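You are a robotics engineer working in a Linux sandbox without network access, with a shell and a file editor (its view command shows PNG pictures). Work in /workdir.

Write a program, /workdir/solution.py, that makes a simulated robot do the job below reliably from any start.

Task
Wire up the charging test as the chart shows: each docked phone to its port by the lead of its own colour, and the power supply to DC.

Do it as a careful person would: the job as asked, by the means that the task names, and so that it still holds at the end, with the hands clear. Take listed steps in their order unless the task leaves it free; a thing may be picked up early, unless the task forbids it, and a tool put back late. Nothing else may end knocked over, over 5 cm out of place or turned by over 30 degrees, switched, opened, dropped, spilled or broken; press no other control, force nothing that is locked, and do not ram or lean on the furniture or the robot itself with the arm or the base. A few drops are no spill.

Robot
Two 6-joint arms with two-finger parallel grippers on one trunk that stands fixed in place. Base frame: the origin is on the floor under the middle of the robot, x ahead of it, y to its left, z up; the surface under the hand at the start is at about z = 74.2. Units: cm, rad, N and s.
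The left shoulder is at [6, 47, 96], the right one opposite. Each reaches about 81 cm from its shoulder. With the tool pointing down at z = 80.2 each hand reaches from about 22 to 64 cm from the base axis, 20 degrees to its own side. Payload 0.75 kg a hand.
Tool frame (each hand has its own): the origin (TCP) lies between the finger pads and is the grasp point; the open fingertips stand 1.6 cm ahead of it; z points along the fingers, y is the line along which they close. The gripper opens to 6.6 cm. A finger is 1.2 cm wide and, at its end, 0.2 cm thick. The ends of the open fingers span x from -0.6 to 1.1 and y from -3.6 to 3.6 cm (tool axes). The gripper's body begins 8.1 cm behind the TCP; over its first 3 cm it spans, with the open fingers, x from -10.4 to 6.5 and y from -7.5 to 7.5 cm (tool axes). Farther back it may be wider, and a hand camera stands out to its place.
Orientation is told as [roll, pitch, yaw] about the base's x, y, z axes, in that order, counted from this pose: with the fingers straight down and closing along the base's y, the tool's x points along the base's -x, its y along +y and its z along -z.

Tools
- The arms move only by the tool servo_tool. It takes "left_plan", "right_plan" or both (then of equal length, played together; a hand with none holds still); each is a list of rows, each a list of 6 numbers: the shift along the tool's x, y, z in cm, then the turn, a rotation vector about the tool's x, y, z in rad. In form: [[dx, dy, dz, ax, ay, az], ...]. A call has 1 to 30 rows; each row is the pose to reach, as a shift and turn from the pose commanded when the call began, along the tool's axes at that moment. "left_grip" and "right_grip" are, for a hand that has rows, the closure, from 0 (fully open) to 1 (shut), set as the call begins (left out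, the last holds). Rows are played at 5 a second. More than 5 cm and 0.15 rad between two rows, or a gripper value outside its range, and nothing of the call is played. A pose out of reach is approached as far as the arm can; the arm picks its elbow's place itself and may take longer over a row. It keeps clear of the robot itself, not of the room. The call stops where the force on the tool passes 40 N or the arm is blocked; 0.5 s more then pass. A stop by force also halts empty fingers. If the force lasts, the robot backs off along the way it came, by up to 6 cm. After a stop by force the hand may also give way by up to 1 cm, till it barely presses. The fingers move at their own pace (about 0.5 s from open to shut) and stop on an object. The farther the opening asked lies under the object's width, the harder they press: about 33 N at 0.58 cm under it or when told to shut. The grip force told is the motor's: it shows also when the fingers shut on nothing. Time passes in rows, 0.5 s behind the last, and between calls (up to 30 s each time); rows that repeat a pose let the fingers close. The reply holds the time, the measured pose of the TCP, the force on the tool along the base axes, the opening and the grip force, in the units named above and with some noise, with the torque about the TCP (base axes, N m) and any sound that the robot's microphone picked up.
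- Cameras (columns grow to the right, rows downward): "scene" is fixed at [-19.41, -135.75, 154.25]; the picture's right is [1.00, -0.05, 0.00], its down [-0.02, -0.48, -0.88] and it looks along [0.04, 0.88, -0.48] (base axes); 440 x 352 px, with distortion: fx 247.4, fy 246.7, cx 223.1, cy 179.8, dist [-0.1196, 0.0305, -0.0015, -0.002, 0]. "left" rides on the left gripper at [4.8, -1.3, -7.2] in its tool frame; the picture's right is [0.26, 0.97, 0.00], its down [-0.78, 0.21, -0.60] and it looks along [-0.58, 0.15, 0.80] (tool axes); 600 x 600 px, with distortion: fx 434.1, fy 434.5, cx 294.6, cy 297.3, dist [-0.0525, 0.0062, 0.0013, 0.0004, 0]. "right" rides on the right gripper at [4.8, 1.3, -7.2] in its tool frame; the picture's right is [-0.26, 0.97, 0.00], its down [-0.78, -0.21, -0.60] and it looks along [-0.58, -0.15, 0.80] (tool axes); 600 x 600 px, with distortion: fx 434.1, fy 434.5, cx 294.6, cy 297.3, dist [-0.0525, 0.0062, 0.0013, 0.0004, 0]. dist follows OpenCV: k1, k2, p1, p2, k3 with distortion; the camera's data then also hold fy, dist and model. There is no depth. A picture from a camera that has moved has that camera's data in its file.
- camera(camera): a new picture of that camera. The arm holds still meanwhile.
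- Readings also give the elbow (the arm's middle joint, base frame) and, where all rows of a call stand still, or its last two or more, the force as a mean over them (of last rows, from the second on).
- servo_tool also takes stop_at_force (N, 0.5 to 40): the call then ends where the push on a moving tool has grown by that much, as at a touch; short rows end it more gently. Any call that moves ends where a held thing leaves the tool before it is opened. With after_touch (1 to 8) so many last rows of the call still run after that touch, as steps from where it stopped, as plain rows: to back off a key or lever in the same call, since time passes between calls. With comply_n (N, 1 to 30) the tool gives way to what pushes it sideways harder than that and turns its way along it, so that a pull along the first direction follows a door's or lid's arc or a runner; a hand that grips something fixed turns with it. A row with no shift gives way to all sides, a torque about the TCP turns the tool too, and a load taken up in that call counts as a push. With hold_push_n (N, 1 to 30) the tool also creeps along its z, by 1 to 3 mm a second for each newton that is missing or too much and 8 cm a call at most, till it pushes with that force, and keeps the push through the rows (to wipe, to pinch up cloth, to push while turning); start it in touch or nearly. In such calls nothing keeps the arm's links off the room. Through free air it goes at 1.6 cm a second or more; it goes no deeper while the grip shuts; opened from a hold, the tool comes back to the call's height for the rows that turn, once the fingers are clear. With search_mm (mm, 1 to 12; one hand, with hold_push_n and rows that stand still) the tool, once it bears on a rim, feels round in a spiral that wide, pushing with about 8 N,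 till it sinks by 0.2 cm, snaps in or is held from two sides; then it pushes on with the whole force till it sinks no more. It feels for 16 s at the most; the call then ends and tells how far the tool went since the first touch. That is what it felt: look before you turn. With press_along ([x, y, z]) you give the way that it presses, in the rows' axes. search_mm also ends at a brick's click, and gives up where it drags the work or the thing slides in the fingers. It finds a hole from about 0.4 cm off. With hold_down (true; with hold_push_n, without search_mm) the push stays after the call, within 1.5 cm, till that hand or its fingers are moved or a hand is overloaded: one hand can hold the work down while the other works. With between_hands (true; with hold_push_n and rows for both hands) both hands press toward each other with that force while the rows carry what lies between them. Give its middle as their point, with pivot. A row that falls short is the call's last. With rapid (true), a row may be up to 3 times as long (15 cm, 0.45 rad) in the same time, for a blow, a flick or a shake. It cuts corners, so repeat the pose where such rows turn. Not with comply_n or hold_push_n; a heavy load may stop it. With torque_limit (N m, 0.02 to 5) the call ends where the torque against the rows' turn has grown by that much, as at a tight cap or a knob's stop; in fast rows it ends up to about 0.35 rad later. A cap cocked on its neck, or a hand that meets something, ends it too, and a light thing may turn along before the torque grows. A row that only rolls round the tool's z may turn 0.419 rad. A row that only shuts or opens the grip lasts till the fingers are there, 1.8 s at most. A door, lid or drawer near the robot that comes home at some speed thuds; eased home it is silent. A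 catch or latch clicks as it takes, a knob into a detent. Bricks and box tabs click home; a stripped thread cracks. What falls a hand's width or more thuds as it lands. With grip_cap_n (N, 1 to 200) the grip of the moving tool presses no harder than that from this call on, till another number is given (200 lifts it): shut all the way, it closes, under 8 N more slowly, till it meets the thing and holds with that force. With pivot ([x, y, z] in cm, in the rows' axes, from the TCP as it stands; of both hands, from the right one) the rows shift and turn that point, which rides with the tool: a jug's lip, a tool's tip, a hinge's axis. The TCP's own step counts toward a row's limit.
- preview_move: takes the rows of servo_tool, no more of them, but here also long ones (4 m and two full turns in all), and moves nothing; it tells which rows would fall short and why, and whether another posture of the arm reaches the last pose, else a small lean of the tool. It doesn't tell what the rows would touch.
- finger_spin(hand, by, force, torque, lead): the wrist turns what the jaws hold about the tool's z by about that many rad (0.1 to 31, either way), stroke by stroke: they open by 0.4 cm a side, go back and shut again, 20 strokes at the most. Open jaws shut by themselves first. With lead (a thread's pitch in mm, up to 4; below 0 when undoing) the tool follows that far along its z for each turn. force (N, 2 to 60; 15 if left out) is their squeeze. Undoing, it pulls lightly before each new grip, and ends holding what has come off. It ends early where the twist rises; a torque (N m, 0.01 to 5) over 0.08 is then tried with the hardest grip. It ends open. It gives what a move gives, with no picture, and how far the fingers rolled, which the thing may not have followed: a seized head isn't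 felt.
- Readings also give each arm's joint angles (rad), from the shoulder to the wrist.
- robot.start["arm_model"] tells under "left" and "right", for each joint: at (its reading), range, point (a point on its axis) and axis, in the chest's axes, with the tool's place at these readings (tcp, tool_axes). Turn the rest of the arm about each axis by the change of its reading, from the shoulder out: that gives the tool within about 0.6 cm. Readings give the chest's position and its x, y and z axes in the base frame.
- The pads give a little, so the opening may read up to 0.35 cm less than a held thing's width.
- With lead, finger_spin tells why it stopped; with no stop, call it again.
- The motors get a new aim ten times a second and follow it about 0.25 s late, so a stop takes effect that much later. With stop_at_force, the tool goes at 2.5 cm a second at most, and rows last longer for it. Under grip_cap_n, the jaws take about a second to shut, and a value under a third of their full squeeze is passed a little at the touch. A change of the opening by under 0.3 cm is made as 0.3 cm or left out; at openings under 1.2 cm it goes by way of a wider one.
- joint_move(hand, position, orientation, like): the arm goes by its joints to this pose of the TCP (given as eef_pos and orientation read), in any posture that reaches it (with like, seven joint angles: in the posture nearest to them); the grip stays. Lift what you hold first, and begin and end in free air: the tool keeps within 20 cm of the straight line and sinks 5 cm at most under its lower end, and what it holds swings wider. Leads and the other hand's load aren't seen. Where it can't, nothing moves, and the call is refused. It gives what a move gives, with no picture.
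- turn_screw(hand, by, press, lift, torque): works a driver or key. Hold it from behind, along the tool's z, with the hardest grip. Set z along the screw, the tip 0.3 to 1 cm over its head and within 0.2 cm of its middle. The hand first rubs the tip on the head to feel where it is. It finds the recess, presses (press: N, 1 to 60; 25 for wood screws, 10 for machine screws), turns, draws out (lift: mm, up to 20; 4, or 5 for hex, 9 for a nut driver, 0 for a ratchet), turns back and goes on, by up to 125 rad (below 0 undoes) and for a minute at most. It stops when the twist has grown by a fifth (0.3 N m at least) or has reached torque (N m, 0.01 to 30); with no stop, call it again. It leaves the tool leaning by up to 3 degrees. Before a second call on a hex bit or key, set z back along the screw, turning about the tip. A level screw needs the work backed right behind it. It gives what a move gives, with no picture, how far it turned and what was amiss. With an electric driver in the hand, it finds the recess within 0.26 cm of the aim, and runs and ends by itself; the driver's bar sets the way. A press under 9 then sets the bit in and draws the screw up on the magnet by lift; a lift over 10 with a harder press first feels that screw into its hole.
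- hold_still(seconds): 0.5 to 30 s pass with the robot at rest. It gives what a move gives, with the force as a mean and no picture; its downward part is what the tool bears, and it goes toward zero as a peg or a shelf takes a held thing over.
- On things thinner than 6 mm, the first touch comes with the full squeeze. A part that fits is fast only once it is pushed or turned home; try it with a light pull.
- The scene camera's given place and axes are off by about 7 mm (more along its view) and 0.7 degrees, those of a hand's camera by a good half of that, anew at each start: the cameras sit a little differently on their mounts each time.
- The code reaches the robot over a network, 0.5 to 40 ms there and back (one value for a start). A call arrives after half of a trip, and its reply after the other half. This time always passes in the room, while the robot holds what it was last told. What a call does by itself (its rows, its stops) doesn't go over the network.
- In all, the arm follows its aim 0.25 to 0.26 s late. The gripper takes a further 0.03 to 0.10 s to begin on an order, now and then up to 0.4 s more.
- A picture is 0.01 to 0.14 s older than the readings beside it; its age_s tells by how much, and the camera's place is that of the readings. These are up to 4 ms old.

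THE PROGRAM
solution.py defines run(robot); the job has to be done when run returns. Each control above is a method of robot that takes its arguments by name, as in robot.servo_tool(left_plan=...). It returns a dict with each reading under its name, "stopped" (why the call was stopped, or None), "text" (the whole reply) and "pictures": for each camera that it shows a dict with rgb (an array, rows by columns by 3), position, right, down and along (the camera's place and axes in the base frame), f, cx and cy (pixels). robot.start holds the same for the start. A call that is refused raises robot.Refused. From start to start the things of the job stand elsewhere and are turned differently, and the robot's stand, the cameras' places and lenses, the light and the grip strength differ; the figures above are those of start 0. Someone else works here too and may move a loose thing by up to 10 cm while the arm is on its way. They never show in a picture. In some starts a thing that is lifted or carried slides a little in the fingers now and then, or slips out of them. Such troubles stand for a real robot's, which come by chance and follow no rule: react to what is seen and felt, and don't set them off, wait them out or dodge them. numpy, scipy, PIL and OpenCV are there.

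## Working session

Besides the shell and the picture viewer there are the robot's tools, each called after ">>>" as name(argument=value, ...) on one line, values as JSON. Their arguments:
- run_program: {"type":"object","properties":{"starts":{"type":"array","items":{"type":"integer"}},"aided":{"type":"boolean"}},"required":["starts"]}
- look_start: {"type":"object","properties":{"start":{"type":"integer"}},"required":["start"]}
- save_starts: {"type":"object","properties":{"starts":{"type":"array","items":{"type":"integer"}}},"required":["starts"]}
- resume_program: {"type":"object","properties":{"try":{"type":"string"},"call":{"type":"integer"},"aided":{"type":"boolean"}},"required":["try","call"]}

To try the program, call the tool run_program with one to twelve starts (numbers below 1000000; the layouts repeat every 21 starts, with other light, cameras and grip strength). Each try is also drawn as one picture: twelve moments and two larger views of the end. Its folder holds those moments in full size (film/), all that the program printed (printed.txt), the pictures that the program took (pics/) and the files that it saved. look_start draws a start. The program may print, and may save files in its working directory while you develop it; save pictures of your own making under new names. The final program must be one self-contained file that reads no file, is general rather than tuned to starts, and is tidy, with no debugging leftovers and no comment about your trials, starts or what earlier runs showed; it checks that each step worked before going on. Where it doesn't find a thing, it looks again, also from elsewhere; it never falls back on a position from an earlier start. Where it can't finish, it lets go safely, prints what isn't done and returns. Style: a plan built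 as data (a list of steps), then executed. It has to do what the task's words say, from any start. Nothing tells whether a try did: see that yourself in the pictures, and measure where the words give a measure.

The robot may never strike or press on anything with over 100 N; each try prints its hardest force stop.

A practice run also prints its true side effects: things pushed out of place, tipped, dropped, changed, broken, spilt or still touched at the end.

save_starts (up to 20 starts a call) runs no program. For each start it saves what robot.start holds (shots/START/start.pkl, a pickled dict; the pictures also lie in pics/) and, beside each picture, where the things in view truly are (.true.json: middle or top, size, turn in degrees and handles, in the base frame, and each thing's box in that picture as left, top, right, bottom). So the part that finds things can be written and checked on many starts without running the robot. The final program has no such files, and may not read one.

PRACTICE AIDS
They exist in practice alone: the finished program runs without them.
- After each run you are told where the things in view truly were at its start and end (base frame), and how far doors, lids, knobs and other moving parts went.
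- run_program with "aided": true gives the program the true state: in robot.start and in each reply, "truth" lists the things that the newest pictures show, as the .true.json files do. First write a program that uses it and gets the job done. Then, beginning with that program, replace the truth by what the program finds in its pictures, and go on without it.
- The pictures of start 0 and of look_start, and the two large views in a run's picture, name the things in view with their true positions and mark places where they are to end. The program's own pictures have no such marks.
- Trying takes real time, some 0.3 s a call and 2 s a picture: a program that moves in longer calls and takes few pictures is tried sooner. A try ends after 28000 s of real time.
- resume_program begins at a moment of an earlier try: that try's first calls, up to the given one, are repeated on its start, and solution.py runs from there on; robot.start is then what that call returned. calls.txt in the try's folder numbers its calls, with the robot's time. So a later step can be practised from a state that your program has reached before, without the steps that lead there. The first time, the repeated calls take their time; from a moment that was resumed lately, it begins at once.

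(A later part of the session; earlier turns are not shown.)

```bash
cd /workdir/dev; cat src/1_geometry.py src/2_pictures.py src/3_shapes.py
```

```text
"""Wire up the charging test as its chart shows.

Lengths are in cm, angles in rad and forces in N; a pose is a 4x4 matrix.
The rig frame lies on the mat under the middle of the charger's front, with x
into the rig, y to the left and z up. A plug's frame lies in the middle of its
body, with x toward its metal tip.
"""
import copy
import itertools
from contextlib import contextmanager
from dataclasses import dataclass, field

import cv2
import numpy as np
from scipy.optimize import linear_sum_assignment
from scipy.spatial.transform import Rotation

HANDS = ("left", "right")
MAT_Z = 74.2
X, Y, Z = np.eye(3)
DEG = np.pi / 180
FINGERS_DOWN = np.diag([-1.0, 1.0, -1.0])


class Trouble(Exception):
    """A step did not work."""


class Hopeless(Trouble):
    """A step cannot be done as things lie now."""


# ------------------------------------------------------------------ geometry

def unit(v):
    v = np.asarray(v, float)
    return v / (np.linalg.norm(v, axis=-1, keepdims=True) + 1e-12)


def wrap(angle):
    return (angle + np.pi) % (2 * np.pi) - np.pi


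def frame(place=(0, 0, 0), turn=(0, 0, 0)):
    """The pose with this origin and this rotation matrix or vector."""
    turn = np.array(turn, float)
    pose = np.eye(4)
    pose[:3, :3] = turn if turn.ndim == 2 else cv2.Rodrigues(turn)[0]
    pose[:3, 3] = place
    return pose


def inv(pose):
    back = pose[:3, :3].T
    return frame(-back @ pose[:3, 3], back)


def apply(pose, points):
    return np.asarray(points, float) @ pose[:3, :3].T + pose[:3, 3]


def twist(pose):
    return np.r_[pose[:3, 3], Rotation.from_matrix(pose[:3, :3]).as_rotvec()]


def untwist(vector):
    return frame(vector[:3], vector[3:])


def adjoint(pose):
    """Takes a small twist from the pose's own axes to its parent's."""
    turn, out = pose[:3, :3], np.zeros((6, 6))
    out[:3, :3] = out[3:, 3:] = turn
    out[:3, 3:] = np.cross(pose[:3, 3], turn.T).T
    return out


def spread(pose, sigmas):
    """Covariance, in the parent's axes, of errors given in the pose's own."""
    carry = adjoint(pose) * np.asarray(sigmas, float)
    return carry @ carry.T


def shifted(pose, by):
    return frame(by) @ pose


def heading(pose):
    return np.arctan2(pose[1, 0], pose[0, 0])


def tool_pose(place, angles):
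    """The tool at this place and [roll, pitch, yaw]."""
    return frame(place, Rotation.from_euler("xyz", angles).as_matrix() @ FINGERS_DOWN)


def tool_angles(pose):
    return Rotation.from_matrix(pose[:3, :3] @ FINGERS_DOWN).as_euler("xyz")


def grid(*axes):
    return np.stack(np.meshgrid(*axes, indexing="ij"), -1).reshape(-1, len(axes)).astype(float)


# ------------------------------------------------------------------ pictures

HUES = {"red": 28 * DEG, "yellow": 80 * DEG, "green": 160 * DEG, "blue": -112 * DEG}
STEP, RIDGE, GROOVE, EITHER = range(4)


def sample(image, pixels):
    """The image at these pixel places, which have any leading shape."""
    flat = pixels.reshape(-1, 2).astype(np.float32)
    count, row = len(flat), 1024
    flat = np.resize(flat, (count // row + 1, row, 2))
    values = cv2.remap(image, flat, None, cv2.INTER_LINEAR)
    return values.reshape((-1,) + image.shape[2:])[:count].reshape(pixels.shape[:-1] + image.shape[2:])


def ramp(values, low, high):
    return np.clip((values - low) / (high - low), 0, 1)


class View:
    """A hand camera's picture, upright and free of distortion."""

    def __init__(self, picture):
        rows, columns = picture["rgb"].shape[:2]
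        self.focal = np.array([picture["f"], picture.get("fy", picture["f"])])
        lens = np.array([[self.focal[0], 0, picture["cx"]], [0, self.focal[1], picture["cy"]], [0, 0, 1.0]])
        bend = np.asarray(picture.get("dist", np.zeros(5)), float)
        maps = cv2.initUndistortRectifyMap(lens, bend, None, lens, (columns, rows), cv2.CV_32FC1)
        flat = cv2.remap(np.ascontiguousarray(picture["rgb"]), *maps, cv2.INTER_CUBIC,
                         borderMode=cv2.BORDER_REPLICATE)
        self.rgb = flat[::-1, ::-1].astype(np.float32)
        self.size = np.array([columns, rows])
        self.centre = self.size - 1 - lens[:2, 2]
        axes = np.array([picture["right"], picture["down"], picture["along"]]).T * [-1, -1, 1]
        self.told = frame(picture["position"], Rotation.from_matrix(axes).as_matrix())
        self.camera = None
        self.light = np.log(self.rgb.mean(2) + 20)
        self.chroma = self._chroma()
        self.clear = np.ones((rows, columns), np.float32)
        self._slopes = {}

    def _chroma(self):
        """Two colour axes that ignore brightness, with the colour cast taken out."""
        logs = np.log(cv2.GaussianBlur(self.rgb, (0, 0), 0.7) + 12)
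        chroma = logs @ np.array([[1, 0.577], [-1, 0.577], [0, -1.155]], np.float32) * 0.707
        lit = chroma[::4, ::4][self.light[::4, ::4] >= np.median(self.light)]
        return chroma - np.median(lit, axis=0)

    def colour(self, name):
        """How surely each pixel has this colour, from 0 to 1."""
        along = self.chroma @ np.float32([np.cos(HUES[name]), np.sin(HUES[name])])
        across = self.chroma @ np.float32([-np.sin(HUES[name]), np.cos(HUES[name])])
        return ramp(along, 0.15, 0.35) * ramp(np.arctan2(np.abs(across), along), 0.55, 0.4)

    def coloured(self):
        return ramp(np.linalg.norm(self.chroma, axis=2), 0.15, 0.35)

    def foreign(self, colour):
        """How surely each pixel has a colour other than this one."""
        return self.coloured() * (1 - self.colour(colour)) if colour in HUES else self.coloured()

    def without_foreign(self, colour):
        """This view, with what has other colours counted as hidden."""
        view = copy.copy(self)
        solid = cv2.erode(np.uint8(self.foreign(colour) > 0.5), np.ones((3, 3)))
        view.clear = self.clear * (1 - cv2.dilate(solid, np.ones((7, 7))))
        return view

    def with_light(self, light):
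        view = copy.copy(self)
        view.light, view._slopes = light, {}
        return view

    def pixels(self, points):
        return points[..., :2] / np.maximum(points[..., 2:], 0.1) * self.focal + self.centre

    def at(self, image, points):
        """An image's values where these points, given in rig axes, appear."""
        return sample(image, self.pixels(apply(inv(self.camera), points)))

    def rays(self, pixels):
        flat = (pixels - self.centre) / self.focal
        return np.concatenate([flat, np.ones_like(flat[..., :1])], -1)

    def slopes(self, blur, key="light"):
        """First and second derivatives of the brightness or of one colour."""
        if (blur, key) not in self._slopes:
            if key in HUES:
                image = self.chroma @ np.float32([np.cos(HUES[key]), np.sin(HUES[key])])
            else:
                image = self.light
            image = cv2.GaussianBlur(image, (0, 0), blur)
            first = [cv2.Sobel(image, -1, *order, scale=blur / 8) for order in ((1, 0), (0, 1))]
            second = [cv2.Sobel(image, -1, *order, scale=blur ** 2 / 4) for order in ((2, 0), (1, 1), (0, 2))]
            self._slopes[blur, key] = np.dstack(first), np.dstack(second)
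        return self._slopes[blur, key]

    def response(self, pixels, normals, kinds, blur, key="light"):
        """Edge strength at pixels[i, :] for an edge of kinds[i] across normals[i]."""
        first, second = (sample(image, pixels) for image in self.slopes(blur, key))
        nx, ny, kinds = normals[:, :1], normals[:, 1:], kinds[:, None]
        step = first[..., 0] * nx + first[..., 1] * ny
        skew = 0.7 * np.abs(first[..., 1] * nx - first[..., 0] * ny)
        ridge = -(second[..., 0] * nx * nx + 2 * second[..., 1] * nx * ny + second[..., 2] * ny * ny)
        return np.select([kinds == STEP, kinds == EITHER, kinds == RIDGE],
                         [step - skew, np.abs(step) - skew, ridge], -ridge)

    def peaks(self, pixels, normals, kinds, reach, key):
        """Offsets along each normal at which an edge lies, and how sure each is."""
        steps = np.arange(-reach - 1, reach + 2)
        line = pixels[:, None] + steps[:, None] * normals[:, None]
        along = normals[:, None, ::-1] * [-1.5, 1.5]
        strength = sum(self.response(line + k * along, normals, kinds, 1.0, key) for k in (-1, 0, 1)) / 3
        before, at, after = strength[:, :-2], strength[:, 1:-1], strength[:, 2:]
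        top = (at > before) & (at >= after) & (at > 0.008)
        fraction = 0.5 * (before - after) / np.minimum(before - 2 * at + after, -1e-9)
        return steps[1:-1] + np.where(top, fraction, 0), np.where(top, at ** 2 / (at ** 2 + 0.025 ** 2), 0)

    def motion(self, points, normals):
        """Pixels that each point moves along its normal for a twist in camera axes."""
        scaled = normals * self.focal / points[:, 2:]
        gain = np.c_[scaled, -(scaled * points[:, :2]).sum(1) / points[:, 2]]
        return np.c_[gain, np.cross(points, gain)]


def behind(boxes, eye, points):
    """Which points are hidden from the eye by one of the boxes."""
    rays = points - eye
    rays = np.where(np.abs(rays) < 1e-9, 1e-9, rays)
    low, high = (boxes[:, None, 0] + 0.1 - eye) / rays, (boxes[:, None, 1] - 0.1 - eye) / rays
    enter, leave = np.minimum(low, high).max(2), np.maximum(low, high).min(2)
    return ((enter < leave) & (enter < 1) & (leave > 0)).any(0)


class Edges:
    """A shape known by straight edges: (from, to, bright side, kind, samples)."""

    key = "light"

    def __init__(self, lines, boxes=None, masked=True):
        rows = []
        for start, end, side, kind, count in lines:
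            start, end = np.array(start, float), np.array(end, float)
            for part in (np.arange(count) + 0.5) / count:
                rows.append(np.r_[start + part * (end - start), unit(end - start), side, kind])
        rows = np.array(rows)
        self.points, self.along, self.sides, self.kinds = rows[:, :3], rows[:, 3:6], rows[:, 6:9], rows[:, 9]
        self.boxes, self.masked = boxes, masked

    def outline(self, view, pose):
        """Points, image normals and kinds of the edges that the view should show."""
        points, turn = apply(pose, self.points), pose[:3, :3].T
        pixels = view.pixels(points)
        along = view.pixels(points + 0.01 * self.along @ turn) - pixels
        side = view.pixels(points + 0.01 * self.sides @ turn) - pixels
        normals = unit(along)[:, ::-1] * [-1, 1]
        normals *= np.where((normals * side).sum(1) < 0, -1, 1)[:, None]
        seen = (points[:, 2] > 2) & ((pixels > 4) & (pixels < view.size - 5)).all(1)
        seen &= np.linalg.norm(along, axis=1) * points[:, 2] > 0.002 * view.focal[0]
        if self.masked:
            seen &= sample(view.clear, pixels) > 0.5
        if self.boxes is not None:
            seen &= ~behind(self.boxes, inv(pose)[:3, 3], self.points)
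        return points[seen], normals[seen], self.kinds[seen]


@dataclass
class Fit:
    """A shape's pose in camera axes, and what the picture alone says about it."""
    pose: np.ndarray
    info: np.ndarray
    pull: np.ndarray
    support: float
    count: float


def fit(view, shape, guess, cov, start=None, widths=(4, 2.5, 1.5, 1, 1)):
    """Draws a shape onto the edges in the view, from a guess with this covariance."""
    pose = guess if start is None else start
    prior = np.linalg.inv(cov)
    for width in widths:
        points, normals, kinds = shape.outline(view, pose)
        if len(points) < 6:
            return Fit(guess, np.zeros((6, 6)), np.zeros(6), 0.0, 0.0)
        gain = view.motion(points, normals)
        offsets, sure = view.peaks(view.pixels(points), normals, kinds, int(2.5 * width + 1), shape.key)
        step, strayed = np.zeros(6), twist(pose @ inv(guess))
        for _ in range(4):
            match = sure * np.exp(-0.5 * ((offsets - (gain @ step)[:, None]) / width) ** 2)
            total = match.sum(1)
            errors = (match * offsets).sum(1) / (total + 1e-9)
            weights = total / (total + 0.3)
            weighted = gain.T * weights / width ** 2
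            info = weighted @ gain
            step = np.linalg.solve(info + prior, weighted @ errors - prior @ strayed)
        pose = untwist(step) @ pose
    return Fit(pose, info, weighted @ (errors - gain @ step), weights.mean(), weights.sum())


def search(view, points, score, guess, cov, trials):
    """The pose near the guess at which score(pixels of the points, for each trial) is highest."""
    rng = np.random.default_rng(0)
    prior, root = np.linalg.inv(cov), np.linalg.cholesky(cov)
    points = apply(guess, points)
    tried = rng.standard_normal((trials, 6)) @ root.T * 1.3
    for scale in (0.4, 0.25, 0.15, 0.08, 0.04, 0):
        turns = Rotation.from_rotvec(tried[:, 3:]).as_matrix()
        pixels = view.pixels(np.float32(points @ turns.transpose(0, 2, 1) + tried[:, None, :3]))
        best = tried[np.argsort(0.5 * ((tried @ prior) * tried).sum(1) - score(pixels))[:30]]
        around = np.repeat(best, trials // 90, axis=0)
        steps = scale * rng.uniform(0.2, 1.2, (len(around), 1)) * rng.standard_normal(around.shape)
        tried = np.vstack([best, around + steps @ root.T])
    return untwist(best[0]) @ guess


def search_edges(view, shape, guess, cov, trials=1500):
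    points, normals, kinds = shape.outline(view, guess)
    if len(points) < 6:
        return guess

    def score(pixels):
        strength = view.response(pixels.transpose(1, 0, 2), normals, kinds, 2.5, shape.key)
        return 60 * (np.maximum(strength, 0) ** 2 / (strength ** 2 + 0.05 ** 2)).mean(0)

    return search(view, apply(inv(guess), points), score, guess, cov, trials)


# ------------------------------------------------------ the rig and the fingers

DOCKS = (23.5, 14.5, -14.5, -23.5)
PORTS = {"1": 7.0, "2": 3.5, "3": 0.0, "4": -3.5, "DC": -7.0}
OUTLET = -33.5
DOCK_SOCKET_Z, PORT_Z, OUTLET_Z = 3.4, 3.14, 3.18
CHARGER = ((0.05, -9.1, 0), (10.75, 9.1, 6.17))
SUPPLY = ((0.03, -37.55, 0), (16.0, -29.43, 10.93))
DOCK_BEDS = [((1.3, 10, 0), (15.3, 28, 3.8)), ((1.3, -28, 0), (15.3, -10, 3.8))]
PHONE_ENDS = [((0, 10, 3.0), (1.5, 28, 3.8)), ((0, -28, 3.0), (1.5, -10, 3.8))]
DOCK_POSTS = [((-0.47, y + side * 3.5 - 1, 0), (1.3, y + side * 3.5 + 1, 3.7)) for y in DOCKS for side in (1, -1)]
RIG_BOXES = np.array([CHARGER, SUPPLY] + DOCK_BEDS + PHONE_ENDS + DOCK_POSTS, float)


def oblong(x, y, z, half_wide, half_high, kind, samples, bright=1):
    """The four sides of an upright rectangle that faces the robot."""
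    wide, high = half_wide - 0.24 * half_high, 0.76 * half_high
    lines = []
    for s in (1, -1):
        level, side = z + s * half_high, y + s * half_wide
        lines.append(((x, y - wide, level), (x, y + wide, level), -s * bright * Z, kind, samples))
        lines.append(((x, side, z - high), (x, side, z + high), -s * bright * Y, kind, 4))
    return lines


def ring(x, y, z, radius, kind):
    lines = []
    for angle in np.arange(16) * np.pi / 8:
        out = np.array([0, np.cos(angle), np.sin(angle)])
        middle, along = np.array([x, y, z]) + radius * out, 0.01 * np.cross(X, out)
        lines.append((middle - along, middle + along, out, kind, 1))
    return lines


def dock_edges(y):
    lines = oblong(0, y, DOCK_SOCKET_Z, 0.511, 0.217, RIDGE, 6)
    lines.append(((0, y - 2.2, 3.08), (0, y + 2.2, 3.08), Z, EITHER, 4))
    lines.append(((14.13, y - 3, 4.15), (14.13, y + 3, 4.15), X, STEP, 5))
    for s in (1, -1):
        inner, outer, front = y + s * 2.5, y + s * 4.5, -0.47
        lines += [((front, inner + s * 0.1, 0.05), (front, outer - s * 0.1, 0.05), Z, STEP, 4),
                  ((front, inner + s * 0.1, 3.71), (front, outer - s * 0.1, 3.71), Z, EITHER, 3),
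                  ((front, inner, 0.2), (front, inner, 3.5), s * Y, EITHER, 6),
                  ((1.5, y + s * 3.444, 4.15), (13.6, y + s * 3.444, 4.15), s * Y, STEP, 9)]
        if y + s * 9 not in DOCKS:
            lines.append(((front, outer, 0.2), (front, outer, 3.5), Y, EITHER, 6))
        elif s > 0:
            lines += [((front, outer, 0.2), (front, outer, 3.5), Y, GROOVE, 6),
                      ((1.5, outer, 4.15), (14.1, outer, 4.15), Y, GROOVE, 6)]
    return lines


def rig_edges():
    lines = [line for y in DOCKS for line in dock_edges(y)]
    (front, right, _), (back, left, top) = CHARGER
    for name, y in PORTS.items():
        round_port = name == "DC"
        lines += ring(front, y, PORT_Z, 0.35, RIDGE) if round_port else oblong(front, y, PORT_Z, 0.698, 0.317, RIDGE, 7)
    lines += [((front, right + 0.3, 0.11), (front, left - 0.3, 0.11), -Z, STEP, 20),
              ((front, right + 0.3, top), (front, left - 0.3, top), Z, STEP, 12),
              ((back, right + 0.3, top), (back, left - 0.3, top), Z, STEP, 14)]
    lines += [((front + 0.5, y, top), (back - 0.5, y, top), np.sign(y) * Y, STEP, 6) for y in (left, right)]
    (front, right, _), (_, left, top) = SUPPLY
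    lines += ring(front, OUTLET, OUTLET_Z, 0.304, STEP) + oblong(front, OUTLET, 8.795, 3.336, 1.305, STEP, 8, -1)
    lines += [((front, right + 0.3, 0.21), (front, left - 0.3, 0.21), Z, STEP, 10),
              ((front, right + 0.3, top), (front, left - 0.3, top), Z, EITHER, 8)]
    lines += [((front, y, 0.3), (front, y, top - 0.3), Y, EITHER, 12) for y in (left, right)]
    return Edges(lines, RIG_BOXES)


RIG = rig_edges()
FINGER = {"tip": ((-0.1, -0.009, 1.621), (0.85, 0.004, 1.647)),
          "front": ((-0.155, -0.02, 1.6), (-2.116, 0.51, -4.0)),
          "outer": ((0.829, 0.139, 1.6), (1.577, 1.622, -2.0))}


def finger_line(name, side, width, parts=(0, 1)):
    """Two points on one edge of one finger, in tool axes."""
    start, end = (np.array(FINGER[name]) + Y * width / 2) * [1, side, 1]
    return np.array([start + part * (end - start) for part in parts])


def finger_edges(width):
    lines = []
    for s in (1, -1):
        lines += [(*finger_line("tip", s, width, (0.25, 0.9)), 0.3 * Z - s * Y, STEP, 5),
                  (*finger_line("front", s, width, (0.04, 0.65)), -0.2 * X - s * Y, STEP, 16),
                  (*finger_line("outer", s, width, (0.04, 0.6)), X + 0.5 * s * Y, STEP, 12)]
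    return Edges(lines, masked=False)


def mask_fingers(view, tool, width, margin, sides=(1, -1)):
    """Marks the pixels that the fingers cover; tool is the tool's pose in camera axes."""
    covered = np.zeros(view.clear.shape, np.uint8)
    for side in sides:
        front, outer = (view.pixels(apply(tool, finger_line(name, side, width))) for name in ("front", "outer"))
        tip = view.pixels(apply(tool, finger_line("tip", side, width)))
        far = [line[0] + 3000 * unit(line[1] - line[0]) for line in (front, outer)]
        cv2.fillConvexPoly(covered, cv2.convexHull(np.int32(np.round([front[0], outer[0], *tip, *far]))), 1)
    view.clear = np.float32(cv2.distanceTransform(1 - covered, cv2.DIST_L2, 3) > margin)


def rig_patches():
    """Points on and before the rig, with how coloured and how dark each looks."""
    groups = [(grid([2, 7, 12], [y + d for y in DOCKS for d in (-2.2, 0, 2.2)], [3.8]), 1, 0),
              (grid([2, 7, 12], [-27.6, -19.5, -18.5, -10.5, 10.5, 18.5, 19.5, 27.6], [4.1]), -1, -1),
              (grid([-0.5], [y + d for y in DOCKS for d in (-3.5, 3.5)], [1.8]), -1, -1),
              (grid([1, 5, 9.5], np.linspace(-8, 8, 6), [6.1]), -0.5, 1),
              (grid([0], np.linspace(-8, 8, 6), [1.5]), -0.5, 1),
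              (grid([-3], np.linspace(-27, 27, 19), [0]), -0.5, -0.5),
              (grid([17], np.linspace(-26, 26, 19), [4]), -0.5, -1)]
    points = np.vstack([group[0] for group in groups])
    return points, np.vstack([np.tile(group[1:], (len(group[0]), 1)) for group in groups])


def search_rig(view, guess, cov):
    """Coarse pose of the rig in camera axes, by its coloured, light and dark patches."""
    points, looks = rig_patches()
    light = cv2.GaussianBlur(view.light, (0, 0), 2)
    usual = np.median(light[view.clear > 0])
    coloured = view.coloured()
    dark = ramp(light, usual - 0.15, usual - 0.45) * (1 - coloured)
    image = np.dstack([(2 * cv2.GaussianBlur(part, (0, 0), 2) - 0.7) * view.clear for part in (coloured, dark)])
    return search(view, points, lambda pixels: (sample(image, pixels) * looks).sum((1, 2)), guess, cov, 6000)
```

```bash
cd /workdir/dev; cat src/4_arm.py src/5_calibration.py
```

```text
# ------------------------------------------------------------------- the arms

OPEN_WIDTH = 6.6
PARK = np.array([30.0, 42.0, 100.0])
BEFORE_STAND = (22.5, 0, 76)
CLEAR_SIGHT = unit([-0.3, 0, 0.95])
JOINT_STIFFNESS = np.array([74, 400, 290, 50, 110, 8.0]) * 100
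MOST_LAG = 7.6  # an arm that trails its aim by more counts as blocked


class Chain:
    """One arm's kinematics, from the robot's own model."""

    def __init__(self, model, chest):
        self.moving = [i for i, axis in enumerate(model["axis"]) if np.linalg.norm(axis) > 0.5]
        self.zero = np.array(model["at"])[self.moving]
        self.limits = np.array(model["range"])[self.moving]
        self.axes = unit(np.array(model["axis"])[self.moving]) @ chest[:3, :3].T
        self.points = apply(chest, np.array(model["point"])[self.moving])
        self.tool = chest @ frame(model["tcp"], Rotation.from_matrix(np.array(model["tool_axes"]).T).as_matrix())
        self.shoulder = self.points[1]
        self.wrist = apply(inv(self.tool), self.points[4])
        self.upper, self.lower = np.linalg.norm(np.diff(self.points[[1, 2, 4]], axis=0), axis=1)
        farthest = frame(turn=self.axes[1] * (self.limits[1, 1] - self.zero[1]))
        self.most_lean = np.arccos(unit(apply(farthest, self.points[2] - self.shoulder))[2])

    def forward(self, joints):
        """The tool's pose, and its shift and turn for each joint's turn."""
        turn, shift, axes, points = np.eye(3), np.zeros(3), [], []
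        for axis, point, angle in zip(self.axes, self.points, joints - self.zero):
            axes.append(turn @ axis)
            points.append(turn @ point + shift)
            link = cv2.Rodrigues(axis * angle)[0]
            shift, turn = shift + turn @ (point - link @ point), turn @ link
        pose = frame(shift, turn) @ self.tool
        return pose, np.vstack([np.cross(axes, pose[:3, 3] - points).T, np.transpose(axes)])

    def inverse(self, goal, joints):
        for _ in range(40):
            pose, jacobian = self.forward(joints)
            error = np.r_[goal[:3, 3] - pose[:3, 3], twist(goal @ inv(pose))[3:]]
            if np.abs(error).max() < 1e-5:
                break
            step = np.linalg.lstsq(jacobian, error, rcond=None)[0]
            joints = joints + step * min(1, 0.3 / np.abs(step).max())
        return joints

    def leeway(self, poses, offsets):
        """For tool poses: how much farther the arm could reach, and how far it is from locking or meeting its stand."""
        away = (poses @ np.r_[self.wrist, 1])[..., :3] - self.shoulder
        out, up, lean = np.hypot(away[..., 0], away[..., 1]), away[..., 2], self.most_lean + offsets[1]
        slack = self.lower - np.hypot(out - self.upper * np.sin(lean), up - self.upper * np.cos(lean))
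        far = np.hypot(out, up)
        corner = (self.lower ** 2 + far ** 2 - self.upper ** 2) / (2 * self.lower * far)
        slope = np.arctan2(up, out) - np.arccos(np.minimum(corner, 1))
        ahead = unit(away * [1, 1, 0])
        aside, closing, fingers = np.cross(Z, ahead), poses[..., :3, 1], poses[..., :3, 2]
        bend = np.sin(slope) * (fingers * ahead).sum(-1) - np.cos(slope) * fingers[..., 2] - max(offsets[4], 0)
        sideways = np.abs((fingers * aside).sum(-1))
        roll = np.arccos(np.clip((closing * aside).sum(-1), -1, 1)) + np.arctan2(sideways, bend)
        room = (poses[..., :3, 3] - BEFORE_STAND) @ (1, 0, 0.8) - 6.5 * np.maximum(fingers[..., 0], 0)
        return slack, np.min([bend + 3.5 * sideways ** 2 - 0.17, 2.9 - roll, 0.1 * room], axis=0)

    def angles(self, pose):
        """Roll, pitch and yaw, the yaw within half a turn of the way the arm points."""
        angles, away = tool_angles(pose), apply(pose, self.wrist) - self.shoulder
        bearing = np.arctan2(away[1], away[0])
        angles[2] = bearing + wrap(angles[2] - bearing)
        return angles


class Arm:
    """One arm with its camera. Its poses are in rig axes, and as true as the calibration is."""

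    def __init__(self, robot, name):
        start = robot.start
        self.robot, self.name, self.side = robot, name, 1 if name == "left" else -1
        chest = frame(start["chest position"], Rotation.from_matrix(np.array(start["chest axes"]).T).as_matrix())
        self.chain = Chain(start["arm_model"][name], chest)
        self.snapped, self.pops = False, 0
        self.base = np.eye(4)
        self.read(start)
        self.aim = self.joints
        self.told_mount = inv(self.chain.forward(self.joints)[0]) @ View(start["pictures"][name]).told
        self.errors = np.zeros(12)
        self.parked = False

    def read(self, reply):
        pose = tool_pose(reply[self.name + "_eef_pos"], reply[self.name + "_orientation"])
        self.joints = self.chain.inverse(pose, np.array(reply[self.name + "_joint angles"])[self.chain.moving])
        self.width = reply[self.name + "_width"]
        self.force = self.base[:3, :3] @ reply[self.name + "_ft_force"]
        self.snapped |= "snap" in str(reply.get("heard"))
        self.pops += "pop" in str(reply.get("heard"))

    @property
    def mount(self):
        return self.told_mount @ untwist(self.errors[6:])

    @property
    def pose(self):
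        return self.pose_at(self.joints)

    @property
    def aimed(self):
        return self.pose_at(self.aim)

    def near(self, joints):
        """Whether the hand, in free air, is as near this posture as soft joints explain."""
        miss = twist(inv(self.pose_at(joints)) @ self.pose)
        return np.linalg.norm(miss[:3]) < 4 and np.linalg.norm(miss[3:]) < 0.2

    def pose_at(self, joints):
        return self.base @ self.chain.forward(joints + self.errors[:6])[0]

    def joints_for(self, pose, near):
        return self.chain.inverse(inv(self.base) @ pose, near + self.errors[:6]) - self.errors[:6]

    def leeway(self, poses):
        return self.chain.leeway(inv(self.base) @ poses, self.errors)

    def slack(self, pose):
        return self.leeway(pose)[0]

    def strain(self, poses, beyond=np.inf):
        """How awkward poses are for the arm, by its reach and its wrist; this much more if beyond either."""
        slack, ease = self.leeway(poses)
        cost = np.interp(slack, [-20, 0.35, 0.9, 2.2, 15], [12, 1.6, 0.65, 0, -0.15]) + 2.5 * np.maximum(0.28 - ease, 0)
        return cost + np.where((slack > 0.35) & (ease > 0), 0, beyond)

    def serves(self, pose):
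        """Whether the hand gets to this pose, and can turn from there to straight ahead the short way round."""
        return self.strain(pose) < np.inf and abs(self.chain.angles(inv(self.base) @ pose)[2]) < np.pi

    def feasible(self, place, angles):
        """The tool at this place and these angles of the base, drawn within reach and tilted less if need be."""
        for pitch in np.r_[np.arange(angles[1], 0, 0.01), max(angles[1], 0)]:
            pose = self.base @ tool_pose(place, (angles[0], pitch, angles[2]))
            slack, ease = self.leeway(pose)
            if ease > -0.04:
                break
        inward = unit(apply(self.base, self.chain.shoulder) - apply(pose, self.chain.wrist))
        return shifted(pose, max(0.2 - slack, 0) * inward)

    def vantage(self, target, distance, tilt, lean=0.0):
        """The tool's pose, leaning so far to the arm's own side, from which the camera has a point in clear sight."""
        pose = tool_pose(target, (-self.side * lean, -tilt, 0))
        return pose @ frame(-self.mount[:3, 3] - distance * CLEAR_SIGHT)

    def give(self, force, point):
        """How far the soft joints give way while the tool puts this force on this point."""
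        jacobian = self.chain.forward(self.joints + self.errors[:6])[1]
        wrench = np.array([force, np.cross(point - self.pose[:3, 3], force)]) @ self.base[:3, :3]
        return jacobian.T @ wrench.ravel() / JOINT_STIFFNESS

    def order(self, control, **arguments):
        try:
            reply = control(**arguments)
        except self.robot.Refused as refusal:
            raise Trouble(f"a move was refused: {refusal}") from refusal
        self.read(reply)
        return reply

    def play(self, path, opening=None):
        """Moves through these joint postures, one a row. Tells whether it got to the end, or next to it."""
        grip = {} if opening is None else {self.name + "_grip": float(np.clip(1 - opening / OPEN_WIDTH, 0, 1))}
        self.parked = False
        for first in range(0, len(path), 30):
            part = path[first:first + 30]
            origin = inv(self.chain.forward(self.aim)[0])
            rows = [twist(origin @ self.chain.forward(joints)[0]).tolist() for joints in part]
            reply = self.order(self.robot.servo_tool, **{self.name + "_plan": rows}, **grip)
            if reply["stopped"] or "out of reach" in reply["text"]:
                self.aim = self.joints
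                return not reply["stopped"] and self.near(path[-1])
            self.aim = self.chain.inverse(self.chain.forward(part[-1])[0], self.joints)
        return True

    def between(self, start, end, shift, turn):
        """Postures from one to another, with the tool at most this shift and turn apart.

        The shoulder of an outstretched arm has little strength to spare, so it turns slowly.
        """
        change = twist(inv(self.pose_at(start)) @ self.pose_at(end))
        rates = 0.15, np.interp(start[1], [0.5, 1.0], [0.12, 0.04]), 0.15, 0.3, 0.3, 0.3
        parts = np.linalg.norm(change[:3]) / shift, np.linalg.norm(change[3:]) / turn, *np.abs(end - start) / rates
        return list(np.linspace(start, end, int(max(parts)) + 2)[1:])

    def glide(self, joints, rest=1):
        """Moves the aim to this posture nearby, all joints together."""
        return self.play(self.between(self.aim, joints, 2, 0.08) + [joints] * rest)

    def press(self, posture, force, point, rest, most_lag=MOST_LAG):
        """Aims so far beyond this posture that the tool puts this force on the point, as nearly along x as it can."""
        for aside in np.arange(0, 0.6, 0.04):
            aim = posture + self.give(force * (X - self.side * aside * Y), point)
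            if np.linalg.norm((self.pose_at(aim) - self.pose)[:3, 3]) < most_lag:
                break
        return self.glide(aim, rest)

    def correct(self, goal):
        """Makes up for how far the soft joints have come to rest from this pose."""
        self.glide(self.aim + self.joints_for(goal, self.joints) - self.joints)

    def move(self, *poses, pace=3.5, rest=1, opening=None):
        """Moves the tool along straight lines through these poses, at pace cm a row."""
        path = [self.aim]
        ends = [inv(self.base) @ pose for pose in (self.aimed, *poses)]
        ends = [np.r_[end[:3, 3], self.chain.angles(end)] for end in ends]
        for start, end in zip(ends, ends[1:]):
            change = end - start
            count = int(max(np.linalg.norm(change[:3]) / pace, np.linalg.norm(change[3:]) / 0.11)) + 1
            for stop in np.linspace(start, end, count + 1)[1:]:
                path += self.between(path[-1], self.joints_for(self.feasible(stop[:3], stop[3:]), path[-1]), 4.8, 0.13)
        if not self.play(path[1:] + [path[-1]] * rest, opening):
            raise Trouble(f"the {self.name} arm was stopped on its way")

    def nudge(self, by, pace=1.0):
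        self.move(shifted(self.aimed, by), pace=pace, rest=0)

    def settle(self, goal):
        """Comes down the last bit to this pose in spite of the joints' friction, and does not lean on the mat."""
        self.nudge((goal - self.pose)[:3, 3], pace=0.5)
        for _ in range(6):
            miss = (goal - self.pose)[:3, 3]
            if miss[2] > -0.12 or self.force[2] > 9:
                break
            self.nudge(np.clip(miss * [0.5, 0.5, 1.2], -0.4, 0.4))
        for _ in range(3):
            if self.force[2] > 12:
                self.nudge(0.15 * Z)

    def travel(self, goal, height=12.0, **options):
        """Goes to a pose by way of at least this height."""
        over = [shifted(pose, (height - pose[2, 3]) * Z) for pose in (self.aimed, goal) if pose[2, 3] < height]
        self.move(*over, goal, **options)

    def reset(self):
        """Takes the arm up and then by its joints to its aim, whatever posture it has got into."""
        goal, like = self.aim, np.zeros(7)
        pose, like[self.chain.moving], self.aim = self.chain.forward(goal)[0], goal, self.joints
        self.nudge(max(14 - self.pose[2, 3], 0) * Z, pace=3)
        self.order(self.robot.joint_move, hand=self.name, position=pose[:3, 3].tolist(),
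                   orientation=tool_angles(pose).tolist(), like=like.tolist())
        self.aim = self.joints

    def park(self):
        if not self.parked:
            self.travel(self.base @ tool_pose(PARK * [1, self.side, 1], (0, 0, 0)), 16, pace=4.5, opening=OPEN_WIDTH)
            self.parked = True

    def grip(self, opening):
        self.play([self.aim] * 4, opening)

    def view(self, picture=None):
        view = View(picture or self.robot.camera(camera=self.name)["pictures"][self.name])
        mask_fingers(view, inv(self.mount), self.width, 6)
        return view


# ---------------------------------------------------------------- calibration

ARM_ERRORS = [0.025, 0.025, 0.03, 0.045, 0.045, 0.045] + [0.32, 0.32, 0.7] + [0.007] * 3
PICTURE_NOISE = np.diag([0.03] * 3 + [0.0012] * 3) ** 2
COARSE_TO_FINE = (8, 6, 4, 4, 2.5, 1.5, 1, 1)


class Calibration:
    """Finds the rig's place, the joints' offsets and the cameras' mounts from all pictures so far."""

    def __init__(self, arms):
        self.arms = arms
        self.expected = np.r_[52.0, 0.0, MAT_Z, 0.0, np.zeros(24)]
        self.prior = np.diag(np.r_[6.0, 13.0, 0.3, 0.2, ARM_ERRORS, ARM_ERRORS] ** -2.0)
        self.state, self.cov = self.expected.copy(), np.linalg.inv(self.prior)
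        self.sightings, self.lights = [], {arm: [] for arm in arms}
        self.solve()

    @property
    def rig(self):
        return frame(self.state[:3], self.state[3] * Z)

    def columns(self, arm):
        first = 4 + 12 * HANDS.index(arm.name)
        return slice(first, first + 12)

    def predict(self, arm, joints):
        """The pose in camera axes of the rig, or with no joints of the tool, and its gain on the state."""
        gain = np.zeros((6, len(self.state)))
        own = gain[:, self.columns(arm)]
        own[:, 6:] = -np.eye(6)
        if joints is None:
            return inv(arm.mount), gain
        tool, jacobian = arm.chain.forward(joints + arm.errors[:6])
        to_camera = inv(tool @ arm.mount)
        own[:, :6] = -adjoint(to_camera @ frame(tool[:3, 3])) @ jacobian
        gain[:, :4] = adjoint(to_camera @ frame(self.state[:3]))[:, [0, 1, 2, 5]]
        return to_camera @ self.rig, gain

    def expect(self, arm, joints):
        pose, gain = self.predict(arm, joints)
        return pose, gain @ self.cov @ gain.T + PICTURE_NOISE

    def add(self, arm, joints, found):
        soften = np.linalg.inv(np.eye(6) + found.info @ PICTURE_NOISE)
        self.sightings.append((arm, joints, found.pose, soften @ found.info, soften @ found.pull))
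        self.solve()

    def solve(self):
        for _ in range(3):
            normal, pull = self.prior.copy(), self.prior @ (self.expected - self.state)
            for arm, joints, seen, info, own_pull in self.sightings:
                pose, gain = self.predict(arm, joints)
                error = twist(pose @ inv(seen))
                weight = 1 / np.sqrt(1 + error @ info @ error / 12)
                normal += weight * gain.T @ info @ gain
                pull += weight * gain.T @ (own_pull - info @ error)
            self.cov = np.linalg.inv(normal)
            self.state = self.state + self.cov @ pull
            for arm in self.arms:
                arm.errors, arm.base = self.state[self.columns(arm)], inv(self.rig)

    def see_fingers(self, arm, view):
        """Learns the camera's mount afresh from a blend of all views with an open hand, where its fingers stand out."""
        self.lights[arm].append(view.light)
        blend, fingers = view.with_light(np.mean(self.lights[arm], axis=0)), finger_edges(arm.width)
        guess, cov = inv(arm.told_mount), np.diag(ARM_ERRORS[6:]) ** 2
        found = fit(blend, fingers, guess, cov, search_edges(blend, fingers, guess, cov, 6000), COARSE_TO_FINE)
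        if found.support > 0.55:
            self.sightings = [old for old in self.sightings if old[0] is not arm or old[1] is not None]
            for _ in self.lights[arm]:
                self.add(arm, None, found)
            mask_fingers(view, inv(arm.mount), arm.width, 6)

    def see_rig(self, arm, view):
        """Learns from the rig's edges, and sets the view's camera pose. Tells whether they were found."""
        guess, cov = self.expect(arm, arm.joints)
        points, normals, _ = RIG.outline(view, guess)
        gain = view.motion(points, normals)
        doubt = np.sqrt(np.median(((gain @ cov) * gain).sum(1))) if len(points) else np.inf
        if doubt > 15:
            found = fit(view, RIG, guess, cov, search_rig(view, guess, cov), COARSE_TO_FINE)
        elif doubt > 3:
            found = fit(view, RIG, guess, cov, search_edges(view, RIG, guess, cov))
        else:
            found = fit(view, RIG, guess, cov)
        good = found.support > 0.55 and found.count > 50 if doubt > 6 else found.support > 0.4 and found.count > 8
        if good:
            self.add(arm, arm.joints, found)
            arm.base = inv(arm.pose @ arm.mount @ found.pose) @ arm.base
        else:
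            arm.base = inv(self.rig)
        view.camera = arm.pose @ arm.mount
        return good
```

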